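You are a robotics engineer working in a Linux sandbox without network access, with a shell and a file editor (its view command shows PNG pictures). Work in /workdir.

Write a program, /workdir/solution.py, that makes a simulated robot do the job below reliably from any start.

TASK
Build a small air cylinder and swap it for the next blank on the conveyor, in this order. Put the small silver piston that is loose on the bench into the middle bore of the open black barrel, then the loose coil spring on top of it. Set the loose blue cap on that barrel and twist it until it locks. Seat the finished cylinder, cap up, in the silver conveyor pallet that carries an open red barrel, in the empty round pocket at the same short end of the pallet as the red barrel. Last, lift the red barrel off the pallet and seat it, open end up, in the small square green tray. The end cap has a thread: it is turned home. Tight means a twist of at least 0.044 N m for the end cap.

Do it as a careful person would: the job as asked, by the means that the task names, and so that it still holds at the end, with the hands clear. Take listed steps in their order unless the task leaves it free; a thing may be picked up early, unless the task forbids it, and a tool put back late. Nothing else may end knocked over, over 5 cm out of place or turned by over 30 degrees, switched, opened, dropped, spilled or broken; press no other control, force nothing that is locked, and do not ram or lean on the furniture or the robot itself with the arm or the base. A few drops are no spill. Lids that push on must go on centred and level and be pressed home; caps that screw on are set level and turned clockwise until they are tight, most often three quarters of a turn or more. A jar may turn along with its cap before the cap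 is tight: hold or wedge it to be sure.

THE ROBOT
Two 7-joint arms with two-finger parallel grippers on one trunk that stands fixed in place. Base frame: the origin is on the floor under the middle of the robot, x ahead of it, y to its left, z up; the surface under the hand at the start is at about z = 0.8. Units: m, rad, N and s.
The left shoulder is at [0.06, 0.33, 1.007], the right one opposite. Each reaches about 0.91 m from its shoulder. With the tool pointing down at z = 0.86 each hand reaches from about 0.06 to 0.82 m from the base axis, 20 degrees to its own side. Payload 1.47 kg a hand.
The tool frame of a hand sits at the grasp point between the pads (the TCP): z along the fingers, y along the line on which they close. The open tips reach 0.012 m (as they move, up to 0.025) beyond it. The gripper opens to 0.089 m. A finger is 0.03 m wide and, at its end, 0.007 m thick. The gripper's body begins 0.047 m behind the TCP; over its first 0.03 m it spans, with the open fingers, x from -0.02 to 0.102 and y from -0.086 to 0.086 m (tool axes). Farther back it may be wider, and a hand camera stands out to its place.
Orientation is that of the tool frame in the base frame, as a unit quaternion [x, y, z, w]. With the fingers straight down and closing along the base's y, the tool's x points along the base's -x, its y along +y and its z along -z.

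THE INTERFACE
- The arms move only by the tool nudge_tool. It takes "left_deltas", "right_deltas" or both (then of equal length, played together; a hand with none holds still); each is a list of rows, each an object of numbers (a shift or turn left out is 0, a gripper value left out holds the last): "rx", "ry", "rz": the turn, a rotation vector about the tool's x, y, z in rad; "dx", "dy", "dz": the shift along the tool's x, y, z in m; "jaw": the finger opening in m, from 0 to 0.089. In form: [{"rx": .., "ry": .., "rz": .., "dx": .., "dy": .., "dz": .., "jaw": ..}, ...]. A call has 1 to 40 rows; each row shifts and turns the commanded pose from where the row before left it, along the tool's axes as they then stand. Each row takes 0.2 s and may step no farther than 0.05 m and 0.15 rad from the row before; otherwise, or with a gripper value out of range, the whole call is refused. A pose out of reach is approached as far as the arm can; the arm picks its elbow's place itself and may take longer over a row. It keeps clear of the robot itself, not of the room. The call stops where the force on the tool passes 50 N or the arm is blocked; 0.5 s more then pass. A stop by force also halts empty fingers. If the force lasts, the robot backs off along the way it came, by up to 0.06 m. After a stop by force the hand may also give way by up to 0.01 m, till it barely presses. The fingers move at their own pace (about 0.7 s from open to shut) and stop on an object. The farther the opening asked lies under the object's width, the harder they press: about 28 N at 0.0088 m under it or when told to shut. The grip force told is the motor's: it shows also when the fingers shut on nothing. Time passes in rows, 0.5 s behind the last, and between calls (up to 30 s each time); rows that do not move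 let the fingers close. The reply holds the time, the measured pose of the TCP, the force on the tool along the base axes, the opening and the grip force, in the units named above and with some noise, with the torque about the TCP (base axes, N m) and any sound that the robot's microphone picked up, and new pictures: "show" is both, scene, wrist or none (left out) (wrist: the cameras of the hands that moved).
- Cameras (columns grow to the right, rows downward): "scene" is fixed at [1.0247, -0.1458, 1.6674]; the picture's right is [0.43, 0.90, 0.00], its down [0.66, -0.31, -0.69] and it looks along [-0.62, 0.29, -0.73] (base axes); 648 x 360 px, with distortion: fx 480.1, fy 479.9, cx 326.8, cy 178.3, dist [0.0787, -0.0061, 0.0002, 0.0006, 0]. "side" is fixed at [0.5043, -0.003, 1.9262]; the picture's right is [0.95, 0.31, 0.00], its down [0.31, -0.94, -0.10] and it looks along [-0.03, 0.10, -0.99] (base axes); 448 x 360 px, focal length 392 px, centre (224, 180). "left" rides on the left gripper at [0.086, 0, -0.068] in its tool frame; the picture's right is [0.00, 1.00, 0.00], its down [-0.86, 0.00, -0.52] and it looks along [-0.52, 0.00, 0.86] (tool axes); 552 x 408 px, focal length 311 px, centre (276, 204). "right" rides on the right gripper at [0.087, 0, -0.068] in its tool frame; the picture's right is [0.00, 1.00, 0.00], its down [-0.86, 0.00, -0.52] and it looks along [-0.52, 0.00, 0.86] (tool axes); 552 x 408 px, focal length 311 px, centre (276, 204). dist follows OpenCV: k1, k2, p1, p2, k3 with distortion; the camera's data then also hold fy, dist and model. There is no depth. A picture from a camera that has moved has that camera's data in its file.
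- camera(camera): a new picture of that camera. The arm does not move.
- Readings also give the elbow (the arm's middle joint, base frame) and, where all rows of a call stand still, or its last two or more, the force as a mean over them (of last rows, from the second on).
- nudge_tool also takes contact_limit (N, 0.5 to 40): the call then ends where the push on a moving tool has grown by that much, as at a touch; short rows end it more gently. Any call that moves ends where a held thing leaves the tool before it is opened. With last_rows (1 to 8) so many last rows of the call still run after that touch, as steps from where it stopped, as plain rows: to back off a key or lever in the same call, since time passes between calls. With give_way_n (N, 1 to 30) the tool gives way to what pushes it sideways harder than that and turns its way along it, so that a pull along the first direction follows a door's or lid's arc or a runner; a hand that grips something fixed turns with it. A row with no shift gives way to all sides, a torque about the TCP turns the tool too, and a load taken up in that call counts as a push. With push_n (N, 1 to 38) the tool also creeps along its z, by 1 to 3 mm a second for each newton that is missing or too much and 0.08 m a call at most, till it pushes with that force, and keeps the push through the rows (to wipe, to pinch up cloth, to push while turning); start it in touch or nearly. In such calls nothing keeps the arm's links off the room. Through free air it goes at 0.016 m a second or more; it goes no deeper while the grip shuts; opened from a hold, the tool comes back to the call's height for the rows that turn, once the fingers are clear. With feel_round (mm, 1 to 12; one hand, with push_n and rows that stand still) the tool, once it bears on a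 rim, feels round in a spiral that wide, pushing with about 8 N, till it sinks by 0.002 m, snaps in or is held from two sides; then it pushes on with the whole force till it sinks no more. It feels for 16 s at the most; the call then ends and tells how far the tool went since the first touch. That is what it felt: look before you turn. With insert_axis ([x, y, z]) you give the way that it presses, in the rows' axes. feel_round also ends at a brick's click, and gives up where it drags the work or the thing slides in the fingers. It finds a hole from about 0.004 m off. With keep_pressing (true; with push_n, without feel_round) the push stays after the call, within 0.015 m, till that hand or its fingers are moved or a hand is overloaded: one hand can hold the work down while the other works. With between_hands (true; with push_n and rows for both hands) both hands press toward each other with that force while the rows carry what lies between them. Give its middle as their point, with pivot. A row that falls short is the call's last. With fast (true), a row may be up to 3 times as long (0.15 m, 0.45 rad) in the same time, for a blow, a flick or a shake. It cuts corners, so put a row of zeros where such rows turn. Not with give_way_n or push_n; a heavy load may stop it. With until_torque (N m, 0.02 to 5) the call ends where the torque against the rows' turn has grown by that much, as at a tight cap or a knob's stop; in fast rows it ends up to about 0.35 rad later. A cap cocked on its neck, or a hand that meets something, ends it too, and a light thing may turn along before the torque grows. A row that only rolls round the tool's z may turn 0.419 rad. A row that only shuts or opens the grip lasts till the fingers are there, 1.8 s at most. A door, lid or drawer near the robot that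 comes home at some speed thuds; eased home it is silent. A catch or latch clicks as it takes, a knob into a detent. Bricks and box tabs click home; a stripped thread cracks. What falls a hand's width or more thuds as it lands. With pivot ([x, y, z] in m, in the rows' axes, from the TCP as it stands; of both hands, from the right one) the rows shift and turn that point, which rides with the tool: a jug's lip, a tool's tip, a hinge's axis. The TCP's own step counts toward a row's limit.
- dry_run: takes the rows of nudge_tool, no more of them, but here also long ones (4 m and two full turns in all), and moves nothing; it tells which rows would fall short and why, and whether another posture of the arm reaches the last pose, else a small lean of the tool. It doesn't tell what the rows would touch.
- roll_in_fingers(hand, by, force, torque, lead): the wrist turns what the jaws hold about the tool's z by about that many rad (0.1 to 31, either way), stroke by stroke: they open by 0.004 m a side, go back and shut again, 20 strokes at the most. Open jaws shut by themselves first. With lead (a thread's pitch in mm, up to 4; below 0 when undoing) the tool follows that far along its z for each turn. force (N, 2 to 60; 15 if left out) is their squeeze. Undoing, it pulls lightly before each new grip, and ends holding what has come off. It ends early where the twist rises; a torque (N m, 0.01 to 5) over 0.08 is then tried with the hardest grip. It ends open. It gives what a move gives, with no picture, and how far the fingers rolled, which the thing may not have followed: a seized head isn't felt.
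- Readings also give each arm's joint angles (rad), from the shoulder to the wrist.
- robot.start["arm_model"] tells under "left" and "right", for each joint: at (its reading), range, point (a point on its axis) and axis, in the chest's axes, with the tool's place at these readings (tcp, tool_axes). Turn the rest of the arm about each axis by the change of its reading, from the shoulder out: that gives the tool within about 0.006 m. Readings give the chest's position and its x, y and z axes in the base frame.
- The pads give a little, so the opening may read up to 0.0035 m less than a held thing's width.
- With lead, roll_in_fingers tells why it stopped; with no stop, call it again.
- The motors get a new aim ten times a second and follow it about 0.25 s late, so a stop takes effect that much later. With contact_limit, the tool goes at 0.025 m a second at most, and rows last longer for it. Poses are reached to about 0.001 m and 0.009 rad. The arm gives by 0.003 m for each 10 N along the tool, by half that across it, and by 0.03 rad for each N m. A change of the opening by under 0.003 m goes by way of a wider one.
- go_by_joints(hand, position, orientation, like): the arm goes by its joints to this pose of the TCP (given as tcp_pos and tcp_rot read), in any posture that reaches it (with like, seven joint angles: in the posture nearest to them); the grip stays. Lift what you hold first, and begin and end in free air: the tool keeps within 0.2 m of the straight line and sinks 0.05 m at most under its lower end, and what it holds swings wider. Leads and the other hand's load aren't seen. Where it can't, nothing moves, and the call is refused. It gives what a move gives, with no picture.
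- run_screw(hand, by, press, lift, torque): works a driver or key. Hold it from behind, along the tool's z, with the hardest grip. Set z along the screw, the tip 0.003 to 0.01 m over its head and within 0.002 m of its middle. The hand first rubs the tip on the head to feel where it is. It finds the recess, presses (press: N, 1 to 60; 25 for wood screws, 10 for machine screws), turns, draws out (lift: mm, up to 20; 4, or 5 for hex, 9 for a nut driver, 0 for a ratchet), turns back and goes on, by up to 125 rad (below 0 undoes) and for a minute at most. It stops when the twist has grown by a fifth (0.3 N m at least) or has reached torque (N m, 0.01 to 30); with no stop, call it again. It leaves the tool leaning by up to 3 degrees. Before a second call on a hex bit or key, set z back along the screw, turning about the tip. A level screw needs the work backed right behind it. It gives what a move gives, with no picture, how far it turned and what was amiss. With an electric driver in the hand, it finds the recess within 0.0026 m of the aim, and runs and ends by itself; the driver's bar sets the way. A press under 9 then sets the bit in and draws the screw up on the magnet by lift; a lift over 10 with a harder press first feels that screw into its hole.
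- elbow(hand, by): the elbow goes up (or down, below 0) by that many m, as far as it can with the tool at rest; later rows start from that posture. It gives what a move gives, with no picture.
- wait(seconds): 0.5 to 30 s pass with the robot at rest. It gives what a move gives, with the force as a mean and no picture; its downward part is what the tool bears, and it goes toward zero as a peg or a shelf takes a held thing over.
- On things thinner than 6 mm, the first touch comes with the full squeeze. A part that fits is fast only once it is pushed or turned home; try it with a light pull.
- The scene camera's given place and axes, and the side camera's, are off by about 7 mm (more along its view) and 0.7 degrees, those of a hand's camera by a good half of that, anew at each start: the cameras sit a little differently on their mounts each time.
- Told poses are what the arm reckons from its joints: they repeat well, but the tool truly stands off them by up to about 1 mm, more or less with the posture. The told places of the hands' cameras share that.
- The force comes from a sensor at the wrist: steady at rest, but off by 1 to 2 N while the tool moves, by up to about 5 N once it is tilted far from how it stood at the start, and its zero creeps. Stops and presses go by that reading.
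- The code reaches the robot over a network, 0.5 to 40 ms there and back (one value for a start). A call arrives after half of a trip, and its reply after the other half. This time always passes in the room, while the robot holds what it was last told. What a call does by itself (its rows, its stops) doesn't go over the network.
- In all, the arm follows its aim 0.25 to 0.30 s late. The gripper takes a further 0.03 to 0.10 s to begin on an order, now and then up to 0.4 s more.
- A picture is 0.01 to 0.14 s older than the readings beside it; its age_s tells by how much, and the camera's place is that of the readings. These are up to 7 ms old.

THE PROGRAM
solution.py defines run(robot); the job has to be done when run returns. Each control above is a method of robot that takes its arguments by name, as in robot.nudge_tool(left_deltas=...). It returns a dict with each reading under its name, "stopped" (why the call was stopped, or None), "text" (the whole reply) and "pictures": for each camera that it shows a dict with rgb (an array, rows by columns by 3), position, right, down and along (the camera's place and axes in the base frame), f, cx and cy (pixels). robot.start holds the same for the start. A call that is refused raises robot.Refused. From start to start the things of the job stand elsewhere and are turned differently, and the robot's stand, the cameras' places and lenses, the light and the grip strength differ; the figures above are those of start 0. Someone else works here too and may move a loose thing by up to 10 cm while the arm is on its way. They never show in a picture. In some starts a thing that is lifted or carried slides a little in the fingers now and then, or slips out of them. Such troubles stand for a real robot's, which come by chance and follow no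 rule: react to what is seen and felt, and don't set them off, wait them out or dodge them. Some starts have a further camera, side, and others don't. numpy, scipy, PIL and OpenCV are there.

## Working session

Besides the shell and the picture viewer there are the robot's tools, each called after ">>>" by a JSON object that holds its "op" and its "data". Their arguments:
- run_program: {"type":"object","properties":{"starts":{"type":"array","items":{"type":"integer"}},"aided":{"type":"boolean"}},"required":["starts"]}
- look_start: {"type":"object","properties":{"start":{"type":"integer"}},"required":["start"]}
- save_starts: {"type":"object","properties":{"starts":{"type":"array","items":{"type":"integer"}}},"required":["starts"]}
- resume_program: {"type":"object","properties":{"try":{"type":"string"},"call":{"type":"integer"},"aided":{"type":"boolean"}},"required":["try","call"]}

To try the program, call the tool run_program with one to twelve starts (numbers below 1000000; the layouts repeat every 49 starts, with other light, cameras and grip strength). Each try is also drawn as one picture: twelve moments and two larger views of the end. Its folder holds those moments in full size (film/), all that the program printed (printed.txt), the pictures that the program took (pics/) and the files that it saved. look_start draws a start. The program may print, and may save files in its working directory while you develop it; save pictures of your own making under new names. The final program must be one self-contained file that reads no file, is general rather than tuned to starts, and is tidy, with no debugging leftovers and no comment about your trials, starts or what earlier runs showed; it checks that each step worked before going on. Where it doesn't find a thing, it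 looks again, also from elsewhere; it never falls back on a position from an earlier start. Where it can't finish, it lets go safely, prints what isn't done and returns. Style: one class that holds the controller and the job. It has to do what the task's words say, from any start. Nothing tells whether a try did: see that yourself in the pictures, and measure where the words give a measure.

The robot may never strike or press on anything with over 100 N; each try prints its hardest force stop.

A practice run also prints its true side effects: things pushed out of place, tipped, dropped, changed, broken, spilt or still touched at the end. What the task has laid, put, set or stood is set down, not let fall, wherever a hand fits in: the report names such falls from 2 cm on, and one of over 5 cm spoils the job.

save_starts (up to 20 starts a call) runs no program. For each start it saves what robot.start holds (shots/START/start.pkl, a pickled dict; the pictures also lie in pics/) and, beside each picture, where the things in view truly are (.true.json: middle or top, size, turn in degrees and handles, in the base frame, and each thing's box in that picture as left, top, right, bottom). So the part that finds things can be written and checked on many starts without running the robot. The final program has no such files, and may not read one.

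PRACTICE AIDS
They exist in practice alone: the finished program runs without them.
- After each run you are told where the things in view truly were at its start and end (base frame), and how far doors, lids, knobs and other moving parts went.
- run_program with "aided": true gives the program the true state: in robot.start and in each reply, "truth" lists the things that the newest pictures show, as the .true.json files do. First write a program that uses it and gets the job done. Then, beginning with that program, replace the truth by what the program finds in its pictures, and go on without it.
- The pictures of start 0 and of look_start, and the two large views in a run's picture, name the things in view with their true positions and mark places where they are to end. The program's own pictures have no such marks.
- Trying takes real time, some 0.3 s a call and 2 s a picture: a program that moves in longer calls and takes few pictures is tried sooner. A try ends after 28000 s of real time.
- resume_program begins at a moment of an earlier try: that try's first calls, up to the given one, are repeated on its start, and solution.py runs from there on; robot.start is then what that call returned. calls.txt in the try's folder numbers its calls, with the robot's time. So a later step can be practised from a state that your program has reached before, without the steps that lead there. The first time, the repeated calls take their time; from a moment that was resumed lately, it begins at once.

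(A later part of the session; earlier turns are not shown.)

View /workdir/pics/a.png

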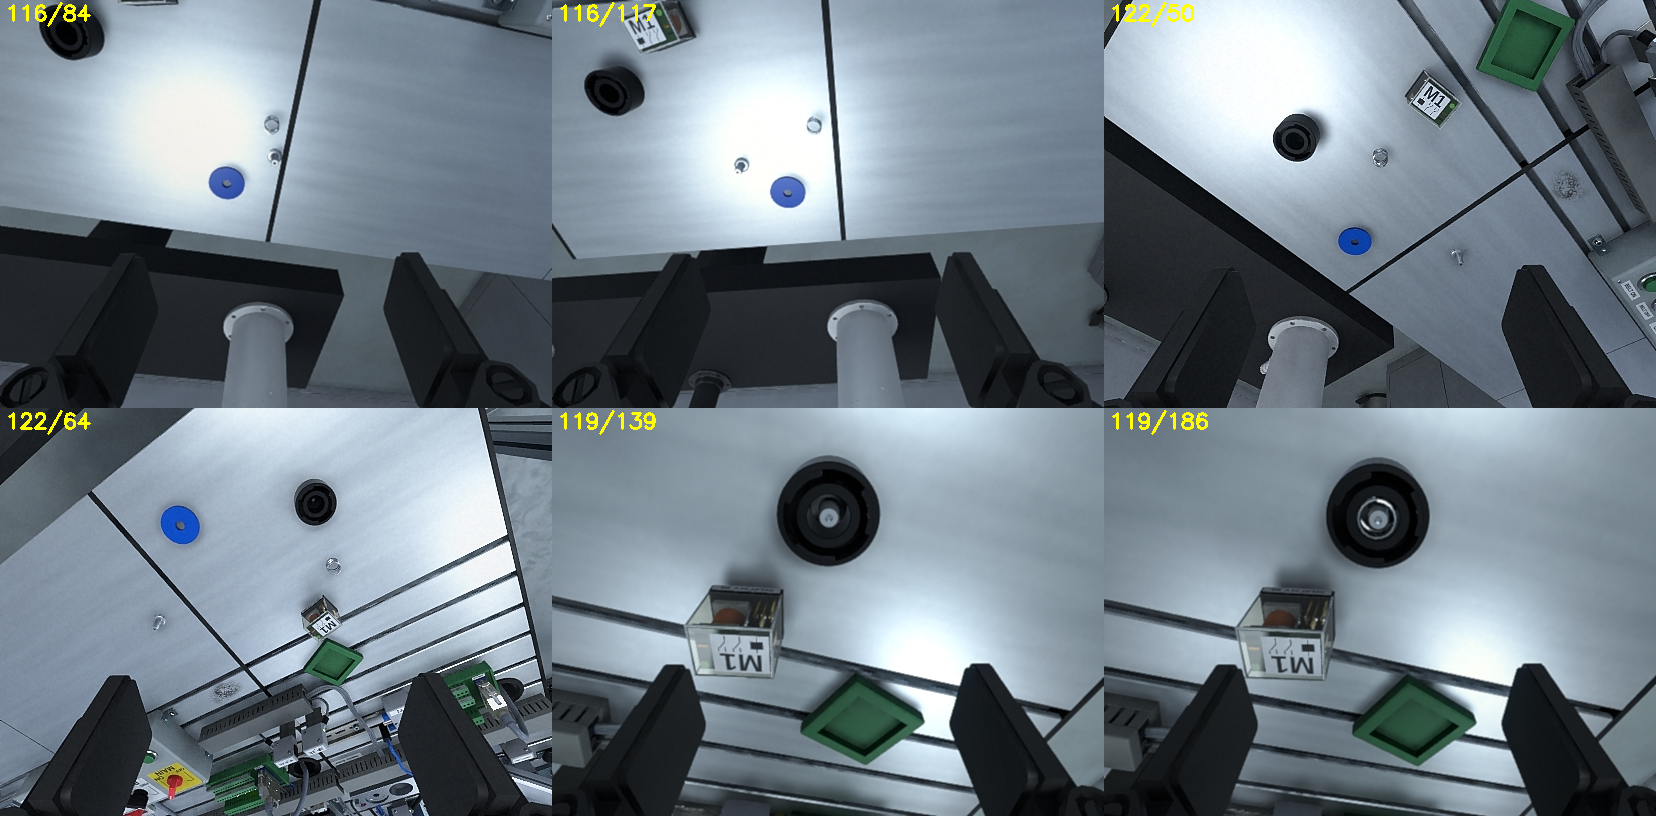

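>>> {"op": "run_program", "data": {"starts": [123,124,125,126,127,128,129,130,131,132,133,134], "aided": false}}

```text
start 123: the program ran to its end; ended at 442 s after 300 calls; force stops 0; side effects: none; picture: runs/049_start123/film.png
truly, at the start (base frame, m): small piston middle [0.506, 0.024, 0.811], turned 1.0 degrees; barrel black top [0.308, 0.293, 0.802], turned 45.0 degrees; coil spring middle [0.31, 0.127, 0.808], turned 33.0 degrees; narrow-bore barrel middle [0.308, 0.293, 0.812], turned 82.0 degrees; pallet 07 front left pocket top [0.344, 0.732, 0.965], turned -45.0 degrees; wide-bore barrel middle [0.391, 0.685, 0.977], turned -35.0 degrees; green sample tray top [0.424, 0.426, 0.804], turned 135.0 degrees; end cap middle [0.431, 0.148, 0.804], turned -45.0 degrees; workpiece pallet middle [0.407, 0.748, 0.951], turned -45.0 degrees; left data plug middle [0.532, 0.548, 0.856], turned -45.0 degrees; green sample tray middle [0.424, 0.426, 0.805], turned 135.0 degrees; relay module middle [0.498, 0.321, 0.821], turned -33.0 degrees
truly, at the end (base frame, m): barrel black top [0.344, 0.733, 0.967], turned 99.0 degrees; narrow-bore barrel middle [0.344, 0.733, 0.977], turned 136.0 degrees; pallet 07 front left pocket top [0.344, 0.732, 0.965], turned -45.0 degrees; wide-bore barrel middle [0.425, 0.426, 0.816], turned -67.0 degrees; green sample tray top [0.424, 0.426, 0.804], turned 135.0 degrees; end cap middle [0.344, 0.733, 0.99], turned 28.0 degrees; workpiece pallet middle [0.407, 0.748, 0.951], turned -45.0 degrees; left data plug middle [0.532, 0.548, 0.856], turned -45.0 degrees; green sample tray middle [0.424, 0.426, 0.805], turned 135.0 degrees
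truly, parts that move: circuit breaker turns from 0 (shut) to 50 (open) degrees: 50 at the start, 50 to 50 on the way, 50 at the end; breaker box door turns from 0 (shut) to 100 (open) degrees: 0 at the start, 0 to 0 on the way, 0 at the end; left data plug front screw turns from 0 (shut) to 720 (open) degrees: 0 at the start, 0 to 0 on the way, 0 at the end; left data plug back screw turns from 0 (shut) to 720 (open) degrees: 0 at the start, 0 to 0 on the way, 0 at the end; right data plug front screw turns from 0 (shut) to 720 (open) degrees: 0 at the start, 0 to 0 on the way, 0 at the end; belt start button slides from 0 (shut) to 3 (open) mm: -0 at the start, -0 to -0 on the way, -0 at the end; belt stop button slides from 0 (shut) to 3 (open) mm: -0 at the start, -0 to -0 on the way, -0 at the end; main switch turns from 0 (shut) to 90 (open) degrees: 90 at the start, 90 to 90 on the way, 90 at the end
Trouble: that is the spring, not the piston.
The job is done.

start 124: the program ran to its end; ended at 460 s after 307 calls; force stops 0; side effects: none; picture: runs/049_start124/film.png
truly, at the start (base frame, m): small piston middle [0.406, 0.011, 0.811], turned -175.0 degrees; barrel black top [0.372, -0.047, 0.802], turned 29.0 degrees; coil spring middle [0.478, -0.309, 0.808], turned 55.0 degrees; narrow-bore barrel middle [0.372, -0.047, 0.812], turned 66.0 degrees; pallet 07 front left pocket top [0.711, 0.324, 0.965], turned -90.0 degrees; wide-bore barrel middle [0.711, 0.258, 0.977], turned -80.0 degrees; green sample tray top [0.57, 0.075, 0.804], turned -115.0 degrees; end cap middle [0.315, -0.15, 0.804], turned -90.0 degrees; relay module middle [0.485, -0.075, 0.821], turned -78.0 degrees
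truly, at the end (base frame, m): barrel black top [0.711, 0.324, 0.967], turned 75.0 degrees; narrow-bore barrel middle [0.711, 0.324, 0.977], turned 112.0 degrees; pallet 07 front left pocket top [0.711, 0.324, 0.965], turned -90.0 degrees; wide-bore barrel middle [0.57, 0.075, 0.816], turned -100.0 degrees; green sample tray top [0.57, 0.075, 0.804], turned -115.0 degrees; belt start button middle [0.555, -0.395, 0.854], slid to -0.0 (shut 0.0, open 0.003)
truly, parts that move: breaker box door turns from 0 (shut) to 100 (open) degrees: 0 at the start, 0 to 0 on the way, 0 at the end; left data plug front screw turns from 0 (shut) to 720 (open) degrees: 0 at the start, 0 to 0 on the way, 0 at the end; left data plug back screw turns from 0 (shut) to 720 (open) degrees: 0 at the start, 0 to 0 on the way, 0 at the end; belt start button slides from 0 (shut) to 3 (open) mm: -0 at the start, -0 to -0 on the way, -0 at the end; right data plug front screw turns from 0 (shut) to 720 (open) degrees: 0 at the start, 0 to 0 on the way, 0 at the end; main switch turns from 0 (shut) to 90 (open) degrees: 90 at the start, 90 to 90 on the way, 90 at the end; belt stop button slides from 0 (shut) to 3 (open) mm: -0 at the start, -0 to -0 on the way, -0 at the end; cap feed button slides from 0 (shut) to 3 (open) mm: -0 at the start, -0 to -0 on the way, -0 at the end
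The job is done.

start 125: the program ran to its end; ended at 487 s after 303 calls; force stops 0; side effects: none; picture: runs/049_start125/film.png
truly, at the start (base frame, m): small piston middle [0.369, -0.198, 0.811], turned 44.0 degrees; barrel black top [0.36, -0.065, 0.802], turned -144.0 degrees; coil spring middle [0.44, -0.206, 0.808], turned 159.0 degrees; narrow-bore barrel middle [0.36, -0.065, 0.812], turned -107.0 degrees; pallet 07 front left pocket top [0.711, 0.274, 0.965], turned -90.0 degrees; wide-bore barrel middle [0.711, 0.208, 0.977], turned -80.0 degrees; green sample tray top [0.553, -0.201, 0.804], turned -115.0 degrees; end cap middle [0.313, -0.2, 0.804], turned -90.0 degrees; relay module middle [0.483, -0.125, 0.821], turned -78.0 degrees
truly, at the end (base frame, m): small piston middle [0.711, 0.275, 0.978], turned 105.0 degrees; barrel black top [0.711, 0.275, 0.967], turned -106.0 degrees; coil spring middle [0.711, 0.275, 0.98], turned -135.0 degrees; narrow-bore barrel middle [0.711, 0.275, 0.977], turned -69.0 degrees; pallet 07 front left pocket top [0.711, 0.274, 0.965], turned -90.0 degrees; wide-bore barrel middle [0.554, -0.201, 0.816], turned -117.0 degrees; green sample tray top [0.553, -0.201, 0.804], turned -115.0 degrees; cap feed button middle [0.555, -0.541, 0.854], slid to -0.0 (shut 0.0, open 0.003); spring feed button middle [0.555, -0.589, 0.854], slid to -0.0 (shut 0.0, open 0.003); belt stop button middle [0.555, -0.493, 0.854], slid to -0.0 (shut 0.0, open 0.003); belt start button middle [0.555, -0.445, 0.854], slid to -0.0 (shut 0.0, open 0.003)
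truly, parts that move: breaker box door turns from 0 (shut) to 100 (open) degrees: 0 at the start, 0 to 0 on the way, 0 at the end; left data plug front screw turns from 0 (shut) to 720 (open) degrees: 0 at the start, 0 to 0 on the way, 0 at the end; belt start button slides from 0 (shut) to 3 (open) mm: -0 at the start, -0 to -0 on the way, -0 at the end; right data plug front screw turns from 0 (shut) to 720 (open) degrees: 0 at the start, 0 to 0 on the way, 0 at the end; main switch turns from 0 (shut) to 90 (open) degrees: 90 at the start, 90 to 90 on the way, 90 at the end; belt stop button slides from 0 (shut) to 3 (open) mm: -0 at the start, -0 to -0 on the way, -0 at the end; cap feed button slides from 0 (shut) to 3 (open) mm: -0 at the start, -0 to -0 on the way, -0 at the end; right data plug back screw turns from 0 (shut) to 720 (open) degrees: 0 at the start, 0 to 0 on the way, 0 at the end
The job is done.

start 126: the program ran to its end; ended at 528 s after 347 calls; force stops 0; side effects: none; picture: runs/049_start126/film.png
truly, at the start (base frame, m): small piston middle [0.489, -0.084, 0.811], turned -135.0 degrees; barrel black top [0.41, -0.084, 0.802], turned 50.0 degrees; coil spring middle [0.491, -0.274, 0.808], turned -40.0 degrees; narrow-bore barrel middle [0.41, -0.084, 0.812], turned 87.0 degrees; pallet 07 front left pocket top [0.711, 0.224, 0.965], turned -90.0 degrees; wide-bore barrel middle [0.711, 0.158, 0.977], turned -80.0 degrees; green sample tray top [0.574, -0.029, 0.804], turned -100.0 degrees; end cap middle [0.378, -0.25, 0.804], turned -90.0 degrees; relay module middle [0.548, -0.175, 0.821], turned -78.0 degrees
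truly, at the end (base frame, m): small piston middle [0.711, 0.224, 0.978], turned -96.0 degrees; barrel black top [0.71, 0.224, 0.967], turned 86.0 degrees; coil spring middle [0.711, 0.224, 0.98], turned 23.0 degrees; narrow-bore barrel middle [0.71, 0.224, 0.977], turned 123.0 degrees; pallet 07 front left pocket top [0.711, 0.224, 0.965], turned -90.0 degrees; wide-bore barrel middle [0.574, -0.03, 0.816], turned -100.0 degrees; green sample tray top [0.574, -0.029, 0.804], turned -100.0 degrees
truly, parts that move: left data plug front screw turns from 0 (shut) to 720 (open) degrees: 0 at the start, 0 to 0 on the way, 0 at the end; right data plug front screw turns from 0 (shut) to 720 (open) degrees: 0 at the start, 0 to 0 on the way, 0 at the end; belt start button slides from 0 (shut) to 3 (open) mm: -0 at the start, -0 to -0 on the way, -0 at the end; belt stop button slides from 0 (shut) to 3 (open) mm: -0 at the start, -0 to -0 on the way, -0 at the end; main switch turns from 0 (shut) to 90 (open) degrees: 90 at the start, 90 to 90 on the way, 90 at the end; right data plug back screw turns from 0 (shut) to 720 (open) degrees: 0 at the start, 0 to 0 on the way, 0 at the end; spring slide slides from 0 (shut) to 68 (open) mm: 0 at the start, 0 to 0 on the way, 0 at the end; left data plug back screw turns from 0 (shut) to 720 (open) degrees: 0 at the start, 0 to 0 on the way, 0 at the end
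Trouble: the piston is not where it was seen.
Trouble: that is the spring, not the piston.
The job is done.

start 127: the program ran to its end; ended at 468 s after 308 calls; force stops 0; side effects: none; picture: runs/049_start127/film.png
truly, at the start (base frame, m): small piston middle [0.461, -0.291, 0.811], turned -14.0 degrees; barrel black top [0.302, -0.032, 0.802], turned 59.0 degrees; coil spring middle [0.263, -0.127, 0.808], turned 0.0 degrees; narrow-bore barrel middle [0.302, -0.032, 0.812], turned 96.0 degrees; pallet 07 front left pocket top [0.711, 0.274, 0.965], turned -90.0 degrees; wide-bore barrel middle [0.711, 0.208, 0.977], turned -80.0 degrees; green sample tray top [0.514, 0.049, 0.804], turned -83.0 degrees; green sample tray middle [0.514, 0.049, 0.805], turned -83.0 degrees; end cap middle [0.43, -0.164, 0.804], turned -90.0 degrees
truly, at the end (base frame, m): barrel black top [0.71, 0.274, 0.967], turned 105.0 degrees; narrow-bore barrel middle [0.71, 0.274, 0.977], turned 142.0 degrees; pallet 07 front left pocket top [0.711, 0.274, 0.965], turned -90.0 degrees; wide-bore barrel middle [0.513, 0.048, 0.816], turned -101.0 degrees; green sample tray top [0.514, 0.049, 0.804], turned -83.0 degrees; cap feed button middle [0.555, -0.541, 0.854], slid to -0.0 (shut 0.0, open 0.003); spring feed button middle [0.555, -0.589, 0.854], slid to -0.0 (shut 0.0, open 0.003); belt stop button middle [0.555, -0.493, 0.854], slid to -0.0 (shut 0.0, open 0.003); belt start button middle [0.555, -0.445, 0.854], slid to -0.0 (shut 0.0, open 0.003)
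truly, parts that move: cap feed button slides from 0 (shut) to 3 (open) mm: -0 at the start, -0 to -0 on the way, -0 at the end; spring feed button slides from 0 (shut) to 3 (open) mm: -0 at the start, -0 to -0 on the way, -0 at the end; belt stop button slides from 0 (shut) to 3 (open) mm: -0 at the start, -0 to -0 on the way, -0 at the end; belt start button slides from 0 (shut) to 3 (open) mm: -0 at the start, -0 to -0 on the way, -0 at the end; circuit breaker turns from 0 (shut) to 50 (open) degrees: 50 at the start, 50 to 50 on the way, 50 at the end; breaker box door turns from 0 (shut) to 100 (open) degrees: 0 at the start, 0 to 0 on the way, 0 at the end; main switch turns from 0 (shut) to 90 (open) degrees: 90 at the start, 90 to 90 on the way, 90 at the end; belt direction switch turns from 0 (shut) to 90 (open) degrees: 0 at the start, 0 to 0 on the way, 0 at the end
Trouble: that is the spring, not the piston.
The job is done.

start 128: the program ran to its end; ended at 506 s after 326 calls; force stops 0; side effects: none; picture: runs/049_start128/film.png
truly, at the start (base frame, m): small piston middle [0.35, -0.373, 0.811], turned -131.0 degrees; barrel black top [0.423, -0.066, 0.802], turned -103.0 degrees; coil spring middle [0.433, -0.188, 0.808], turned -32.0 degrees; narrow-bore barrel middle [0.423, -0.066, 0.812], turned -66.0 degrees; pallet 07 front left pocket top [0.711, 0.274, 0.965], turned -90.0 degrees; wide-bore barrel middle [0.711, 0.208, 0.977], turned -80.0 degrees; green sample tray top [0.51, -0.053, 0.804], turned -87.0 degrees; end cap middle [0.386, -0.2, 0.804], turned -90.0 degrees
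truly, at the end (base frame, m): barrel black top [0.711, 0.274, 0.967], turned -65.0 degrees; narrow-bore barrel middle [0.711, 0.274, 0.977], turned -28.0 degrees; pallet 07 front left pocket top [0.711, 0.274, 0.965], turned -90.0 degrees; wide-bore barrel middle [0.509, -0.053, 0.816], turned -109.0 degrees; green sample tray top [0.51, -0.053, 0.804], turned -87.0 degrees
truly, parts that move: breaker box door turns from 0 (shut) to 100 (open) degrees: 0 at the start, 0 to 0 on the way, 0 at the end; right data plug front screw turns from 0 (shut) to 720 (open) degrees: 0 at the start, 0 to 0 on the way, 0 at the end; belt start button slides from 0 (shut) to 3 (open) mm: -0 at the start, -0 to -0 on the way, -0 at the end; belt stop button slides from 0 (shut) to 3 (open) mm: -0 at the start, -0 to -0 on the way, -0 at the end; main switch turns from 0 (shut) to 90 (open) degrees: 90 at the start, 90 to 90 on the way, 90 at the end; right data plug back screw turns from 0 (shut) to 720 (open) degrees: 0 at the start, 0 to 0 on the way, 0 at the end; cap feed button slides from 0 (shut) to 3 (open) mm: -0 at the start, -0 to -0 on the way, -0 at the end; spring feed button slides from 0 (shut) to 3 (open) mm: -0 at the start, -0 to -0 on the way, -0 at the end
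Trouble: that is the spring, not the piston.
The job is done.

start 129: the program ran to its end; ended at 593 s after 379 calls; force stops 0; side effects: none; picture: runs/049_start129/film.png
truly, at the start (base frame, m): small piston middle [0.341, -0.122, 0.811], turned 43.0 degrees; barrel black top [0.377, 0.036, 0.802], turned -76.0 degrees; coil spring middle [0.488, -0.158, 0.808], turned -1.0 degrees; narrow-bore barrel middle [0.377, 0.036, 0.812], turned -39.0 degrees; pallet 07 front left pocket top [0.761, 0.324, 0.965], turned -90.0 degrees; wide-bore barrel middle [0.761, 0.258, 0.977], turned -80.0 degrees; green sample tray top [0.629, 0.047, 0.804], turned 109.0 degrees
truly, at the end (base frame, m): small piston middle [0.762, 0.325, 0.978], turned 104.0 degrees; barrel black top [0.761, 0.325, 0.967], turned -33.0 degrees; coil spring middle [0.761, 0.325, 0.98], turned 68.0 degrees; narrow-bore barrel middle [0.761, 0.325, 0.977], turned 4.0 degrees; pallet 07 front left pocket top [0.761, 0.324, 0.965], turned -90.0 degrees; wide-bore barrel middle [0.628, 0.047, 0.816], turned -99.0 degrees; green sample tray top [0.629, 0.047, 0.804], turned 109.0 degrees
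truly, parts that move: spring feed button slides from 0 (shut) to 3 (open) mm: -0 at the start, -0 to -0 on the way, -0 at the end; breaker box door turns from 0 (shut) to 100 (open) degrees: 0 at the start, 0 to 0 on the way, 0 at the end; circuit breaker turns from 0 (shut) to 50 (open) degrees: 50 at the start, 50 to 50 on the way, 50 at the end; left data plug front screw turns from 0 (shut) to 720 (open) degrees: 0 at the start, 0 to 0 on the way, 0 at the end; belt start button slides from 0 (shut) to 3 (open) mm: -0 at the start, -0 to -0 on the way, -0 at the end; belt stop button slides from 0 (shut) to 3 (open) mm: -0 at the start, -0 to -0 on the way, -0 at the end; main switch turns from 0 (shut) to 90 (open) degrees: 90 at the start, 90 to 90 on the way, 90 at the end; cap feed button slides from 0 (shut) to 3 (open) mm: -0 at the start, -0 to -0 on the way, -0 at the end
Trouble: the cap did not find the notches.
The job is done.

start 130: the program ran to its end; ended at 453 s after 301 calls; force stops 0; side effects: none; picture: runs/049_start130/film.png
truly, at the start (base frame, m): small piston middle [0.297, -0.047, 0.811], turned -66.0 degrees; barrel black top [0.45, -0.116, 0.802], turned 128.0 degrees; coil spring middle [0.382, -0.086, 0.808], turned -175.0 degrees; narrow-bore barrel middle [0.45, -0.116, 0.812], turned 165.0 degrees; pallet 07 front left pocket top [0.711, 0.274, 0.965], turned -90.0 degrees; wide-bore barrel middle [0.711, 0.208, 0.977], turned -80.0 degrees; green sample tray top [0.566, 0.022, 0.804], turned 60.0 degrees; end cap middle [0.355, -0.2, 0.804], turned -90.0 degrees; relay module middle [0.525, -0.125, 0.821], turned -78.0 degrees
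truly, at the end (base frame, m): barrel black top [0.711, 0.274, 0.967], turned 167.0 degrees; narrow-bore barrel middle [0.711, 0.274, 0.977], turned -156.0 degrees; pallet 07 front left pocket top [0.711, 0.274, 0.965], turned -90.0 degrees; wide-bore barrel middle [0.566, 0.021, 0.816], turned -101.0 degrees; green sample tray top [0.566, 0.022, 0.804], turned 60.0 degrees; cap feed button middle [0.555, -0.541, 0.854], slid to -0.0 (shut 0.0, open 0.003); spring feed button middle [0.555, -0.589, 0.854], slid to -0.0 (shut 0.0, open 0.003); belt stop button middle [0.555, -0.493, 0.854], slid to -0.0 (shut 0.0, open 0.003); belt start button middle [0.555, -0.445, 0.854], slid to -0.0 (shut 0.0, open 0.003)
truly, parts that move: belt start button slides from 0 (shut) to 3 (open) mm: -0 at the start, -0 to -0 on the way, -0 at the end; right data plug front screw turns from 0 (shut) to 720 (open) degrees: 0 at the start, 0 to 0 on the way, 0 at the end; left data plug front screw turns from 0 (shut) to 720 (open) degrees: 0 at the start, 0 to 0 on the way, 0 at the end; main switch turns from 0 (shut) to 90 (open) degrees: 90 at the start, 90 to 90 on the way, 90 at the end; belt stop button slides from 0 (shut) to 3 (open) mm: -0 at the start, -0 to -0 on the way, -0 at the end; left data plug back screw turns from 0 (shut) to 720 (open) degrees: 0 at the start, 0 to 0 on the way, 0 at the end; circuit breaker turns from 0 (shut) to 50 (open) degrees: 50 at the start, 50 to 50 on the way, 50 at the end; breaker box door turns from 0 (shut) to 100 (open) degrees: 0 at the start, 0 to 0 on the way, 0 at the end
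Trouble: that is the spring, not the piston.
The job is done.

start 131: the program ran to its end; ended at 573 s after 367 calls; force stops 0; side effects: none; picture: runs/049_start131/film.png
truly, at the start (base frame, m): small piston middle [0.384, -0.342, 0.811], turned 105.0 degrees; barrel black top [0.325, 0.009, 0.802], turned -120.0 degrees; coil spring middle [0.414, -0.286, 0.808], turned -108.0 degrees; narrow-bore barrel middle [0.325, 0.009, 0.812], turned -83.0 degrees; pallet 07 front left pocket top [0.711, 0.274, 0.965], turned -90.0 degrees; wide-bore barrel middle [0.711, 0.208, 0.977], turned -80.0 degrees; green sample tray top [0.569, -0.174, 0.804], turned 1.0 degrees; end cap middle [0.316, -0.2, 0.804], turned -90.0 degrees; relay module middle [0.486, -0.125, 0.821], turned -78.0 degrees
truly, at the end (base frame, m): barrel black top [0.711, 0.274, 0.967], turned -80.0 degrees; narrow-bore barrel middle [0.711, 0.274, 0.977], turned -43.0 degrees; pallet 07 front left pocket top [0.711, 0.274, 0.965], turned -90.0 degrees; wide-bore barrel middle [0.569, -0.174, 0.816], turned -114.0 degrees; green sample tray top [0.569, -0.174, 0.804], turned 1.0 degrees; cap feed button middle [0.555, -0.541, 0.854], slid to -0.0 (shut 0.0, open 0.003)
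truly, parts that move: breaker box door turns from 0 (shut) to 100 (open) degrees: 0 at the start, 0 to 0 on the way, 0 at the end; circuit breaker turns from 0 (shut) to 50 (open) degrees: 50 at the start, 50 to 50 on the way, 50 at the end; main switch turns from 0 (shut) to 90 (open) degrees: 90 at the start, 90 to 90 on the way, 90 at the end; cap feed button slides from 0 (shut) to 3 (open) mm: -0 at the start, -0 to -0 on the way, -0 at the end; right data plug front screw turns from 0 (shut) to 720 (open) degrees: 0 at the start, 0 to 0 on the way, 0 at the end; belt direction switch turns from 0 (shut) to 90 (open) degrees: 0 at the start, 0 to 0 on the way, 0 at the end; belt start button slides from 0 (shut) to 3 (open) mm: -0 at the start, -0 to -0 on the way, -0 at the end; belt stop button slides from 0 (shut) to 3 (open) mm: -0 at the start, -0 to -0 on the way, -0 at the end
Trouble: the piston is not where it was seen.
Trouble: that is the spring, not the piston.
The job is done.

start 132: the program ran to its end; ended at 545 s after 363 calls; force stops 0; side effects: none; picture: runs/049_start132/film.png
truly, at the start (base frame, m): small piston middle [0.312, -0.125, 0.811], turned -90.0 degrees; barrel black top [0.282, -0.002, 0.802], turned 21.0 degrees; coil spring middle [0.34, 0.011, 0.808], turned -75.0 degrees; narrow-bore barrel middle [0.282, -0.002, 0.812], turned 58.0 degrees; pallet 07 front left pocket top [0.711, 0.274, 0.965], turned -90.0 degrees; wide-bore barrel middle [0.711, 0.208, 0.977], turned -80.0 degrees; green sample tray top [0.532, 0.01, 0.804], turned -89.0 degrees
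truly, at the end (base frame, m): small piston middle [0.711, 0.274, 0.978], turned -51.0 degrees; barrel black top [0.71, 0.274, 0.967], turned 67.0 degrees; narrow-bore barrel middle [0.71, 0.274, 0.977], turned 104.0 degrees; pallet 07 front left pocket top [0.711, 0.274, 0.965], turned -90.0 degrees; wide-bore barrel middle [0.532, 0.011, 0.816], turned -103.0 degrees; green sample tray top [0.532, 0.01, 0.804], turned -89.0 degrees; belt start button middle [0.555, -0.445, 0.854], slid to -0.0 (shut 0.0, open 0.003)
truly, parts that move: cap feed button slides from 0 (shut) to 3 (open) mm: -0 at the start, -0 to -0 on the way, -0 at the end; spring feed button slides from 0 (shut) to 3 (open) mm: -0 at the start, -0 to -0 on the way, -0 at the end; belt stop button slides from 0 (shut) to 3 (open) mm: -0 at the start, -0 to -0 on the way, -0 at the end; belt start button slides from 0 (shut) to 3 (open) mm: -0 at the start, -0 to -0 on the way, -0 at the end; breaker box door turns from 0 (shut) to 100 (open) degrees: 0 at the start, 0 to 0 on the way, 0 at the end; circuit breaker turns from 0 (shut) to 50 (open) degrees: 50 at the start, 50 to 50 on the way, 50 at the end; left data plug front screw turns from 0 (shut) to 720 (open) degrees: 0 at the start, 0 to 0 on the way, 0 at the end; left data plug back screw turns from 0 (shut) to 720 (open) degrees: 0 at the start, 0 to 0 on the way, 0 at the end
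Trouble: the black barrel is not where it was seen.
Trouble: that is the spring, not the piston.
The job is done.

start 133: the program ran to its end; ended at 501 s after 341 calls; force stops 0; side effects: none; picture: runs/049_start133/film.png
truly, at the start (base frame, m): small piston middle [0.311, 0.13, 0.811], turned 57.0 degrees; barrel black top [0.317, 0.273, 0.802], turned 37.0 degrees; coil spring middle [0.561, -0.016, 0.808], turned -54.0 degrees; narrow-bore barrel middle [0.317, 0.273, 0.812], turned 74.0 degrees; pallet 07 front left pocket top [0.344, 0.661, 0.965], turned -45.0 degrees; wide-bore barrel middle [0.391, 0.614, 0.977], turned -35.0 degrees; green sample tray top [0.412, 0.425, 0.804], turned 52.0 degrees; end cap middle [0.429, 0.075, 0.804], turned -45.0 degrees; relay module middle [0.496, 0.248, 0.821], turned -33.0 degrees; workpiece pallet middle [0.407, 0.677, 0.951], turned -45.0 degrees
truly, at the end (base frame, m): small piston middle [0.344, 0.662, 0.978], turned 128.0 degrees; barrel black top [0.343, 0.662, 0.967], turned 96.0 degrees; narrow-bore barrel middle [0.343, 0.662, 0.977], turned 133.0 degrees; pallet 07 front left pocket top [0.344, 0.661, 0.965], turned -45.0 degrees; wide-bore barrel middle [0.413, 0.425, 0.816], turned -60.0 degrees; green sample tray top [0.412, 0.425, 0.804], turned 52.0 degrees; end cap middle [0.343, 0.662, 0.99], turned 15.0 degrees; workpiece pallet middle [0.407, 0.677, 0.951], turned -45.0 degrees; left data plug front screw middle [0.516, 0.46, 0.864], turned to 0.0 degrees (shut 0.0, open 720.0); workpiece pallet middle [0.533, 0.804, 0.951], turned -45.0 degrees; left data plug middle [0.532, 0.477, 0.856], turned -45.0 degrees; green sample tray middle [0.412, 0.425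, 0.805], turned 52.0 degrees
truly, parts that move: breaker box door turns from 0 (shut) to 100 (open) degrees: 0 at the start, 0 to 0 on the way, 0 at the end; left data plug front screw turns from 0 (shut) to 720 (open) degrees: 0 at the start, 0 to 0 on the way, 0 at the end; left data plug back screw turns from 0 (shut) to 720 (open) degrees: 0 at the start, 0 to 0 on the way, 0 at the end; right data plug front screw turns from 0 (shut) to 720 (open) degrees: 0 at the start, 0 to 0 on the way, 0 at the end; circuit breaker turns from 0 (shut) to 50 (open) degrees: 50 at the start, 50 to 50 on the way, 50 at the end; belt start button slides from 0 (shut) to 3 (open) mm: -0 at the start, -0 to -0 on the way, -0 at the end; main switch turns from 0 (shut) to 90 (open) degrees: 90 at the start, 90 to 90 on the way, 90 at the end; belt stop button slides from 0 (shut) to 3 (open) mm: -0 at the start, -0 to -0 on the way, -0 at the end
Trouble: the fingers missed the piston.
Trouble: the piston is not where it was seen.
The job is done.

start 134: the program ran to its end; ended at 506 s after 333 calls; force stops 0; side effects: none; picture: runs/049_start134/film.png
truly, at the start (base frame, m): small piston middle [0.265, -0.319, 0.811], turned 73.0 degrees; barrel black top [0.371, -0.145, 0.802], turned -14.0 degrees; coil spring middle [0.281, -0.409, 0.808], turned -33.0 degrees; narrow-bore barrel middle [0.371, -0.145, 0.812], turned 23.0 degrees; pallet 07 front left pocket top [0.711, 0.224, 0.965], turned -90.0 degrees; wide-bore barrel middle [0.711, 0.158, 0.977], turned -80.0 degrees; green sample tray top [0.592, -0.183, 0.804], turned 153.0 degrees; end cap middle [0.322, -0.25, 0.804], turned -90.0 degrees; relay module middle [0.492,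 -0.175, 0.821], turned -78.0 degrees; left data plug front screw middle [0.69, -0.039, 0.864], turned to 0.0 degrees (shut 0.0, open 720.0)
truly, at the end (base frame, m): small piston middle [0.711, 0.224, 0.978], turned 136.0 degrees; barrel black top [0.71, 0.225, 0.967], turned 28.0 degrees; coil spring middle [0.711, 0.225, 0.98], turned 55.0 degrees; narrow-bore barrel middle [0.71, 0.225, 0.977], turned 65.0 degrees; pallet 07 front left pocket top [0.711, 0.224, 0.965], turned -90.0 degrees; wide-bore barrel middle [0.592, -0.182, 0.816], turned -109.0 degrees; green sample tray top [0.592, -0.183, 0.804], turned 153.0 degrees; belt stop button middle [0.555, -0.543, 0.854], slid to -0.0 (shut 0.0, open 0.003); cap feed button middle [0.555, -0.591, 0.854], slid to -0.0 (shut 0.0, open 0.003); belt start button middle [0.555, -0.495, 0.854], slid to -0.0 (shut 0.0, open 0.003); spring feed button middle [0.555, -0.639, 0.854], slid to -0.0 (shut 0.0, open 0.003)
truly, parts that move: left data plug front screw turns from 0 (shut) to 720 (open) degrees: 0 at the start, 0 to 0 on the way, 0 at the end; breaker box door turns from 0 (shut) to 100 (open) degrees: 0 at the start, 0 to 0 on the way, 0 at the end; belt start button slides from 0 (shut) to 3 (open) mm: -0 at the start, -0 to -0 on the way, -0 at the end; belt stop button slides from 0 (shut) to 3 (open) mm: -0 at the start, -0 to -0 on the way, -0 at the end; cap feed button slides from 0 (shut) to 3 (open) mm: -0 at the start, -0 to -0 on the way, -0 at the end; main switch turns from 0 (shut) to 90 (open) degrees: 90 at the start, 90 to 90 on the way, 90 at the end; right data plug front screw turns from 0 (shut) to 720 (open) degrees: 0 at the start, 0 to 0 on the way, 0 at the end; spring feed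 button slides from 0 (shut) to 3 (open) mm: -0 at the start, -0 to -0 on the way, -0 at the end
Trouble: that is the spring, not the piston.
The job is done.
```

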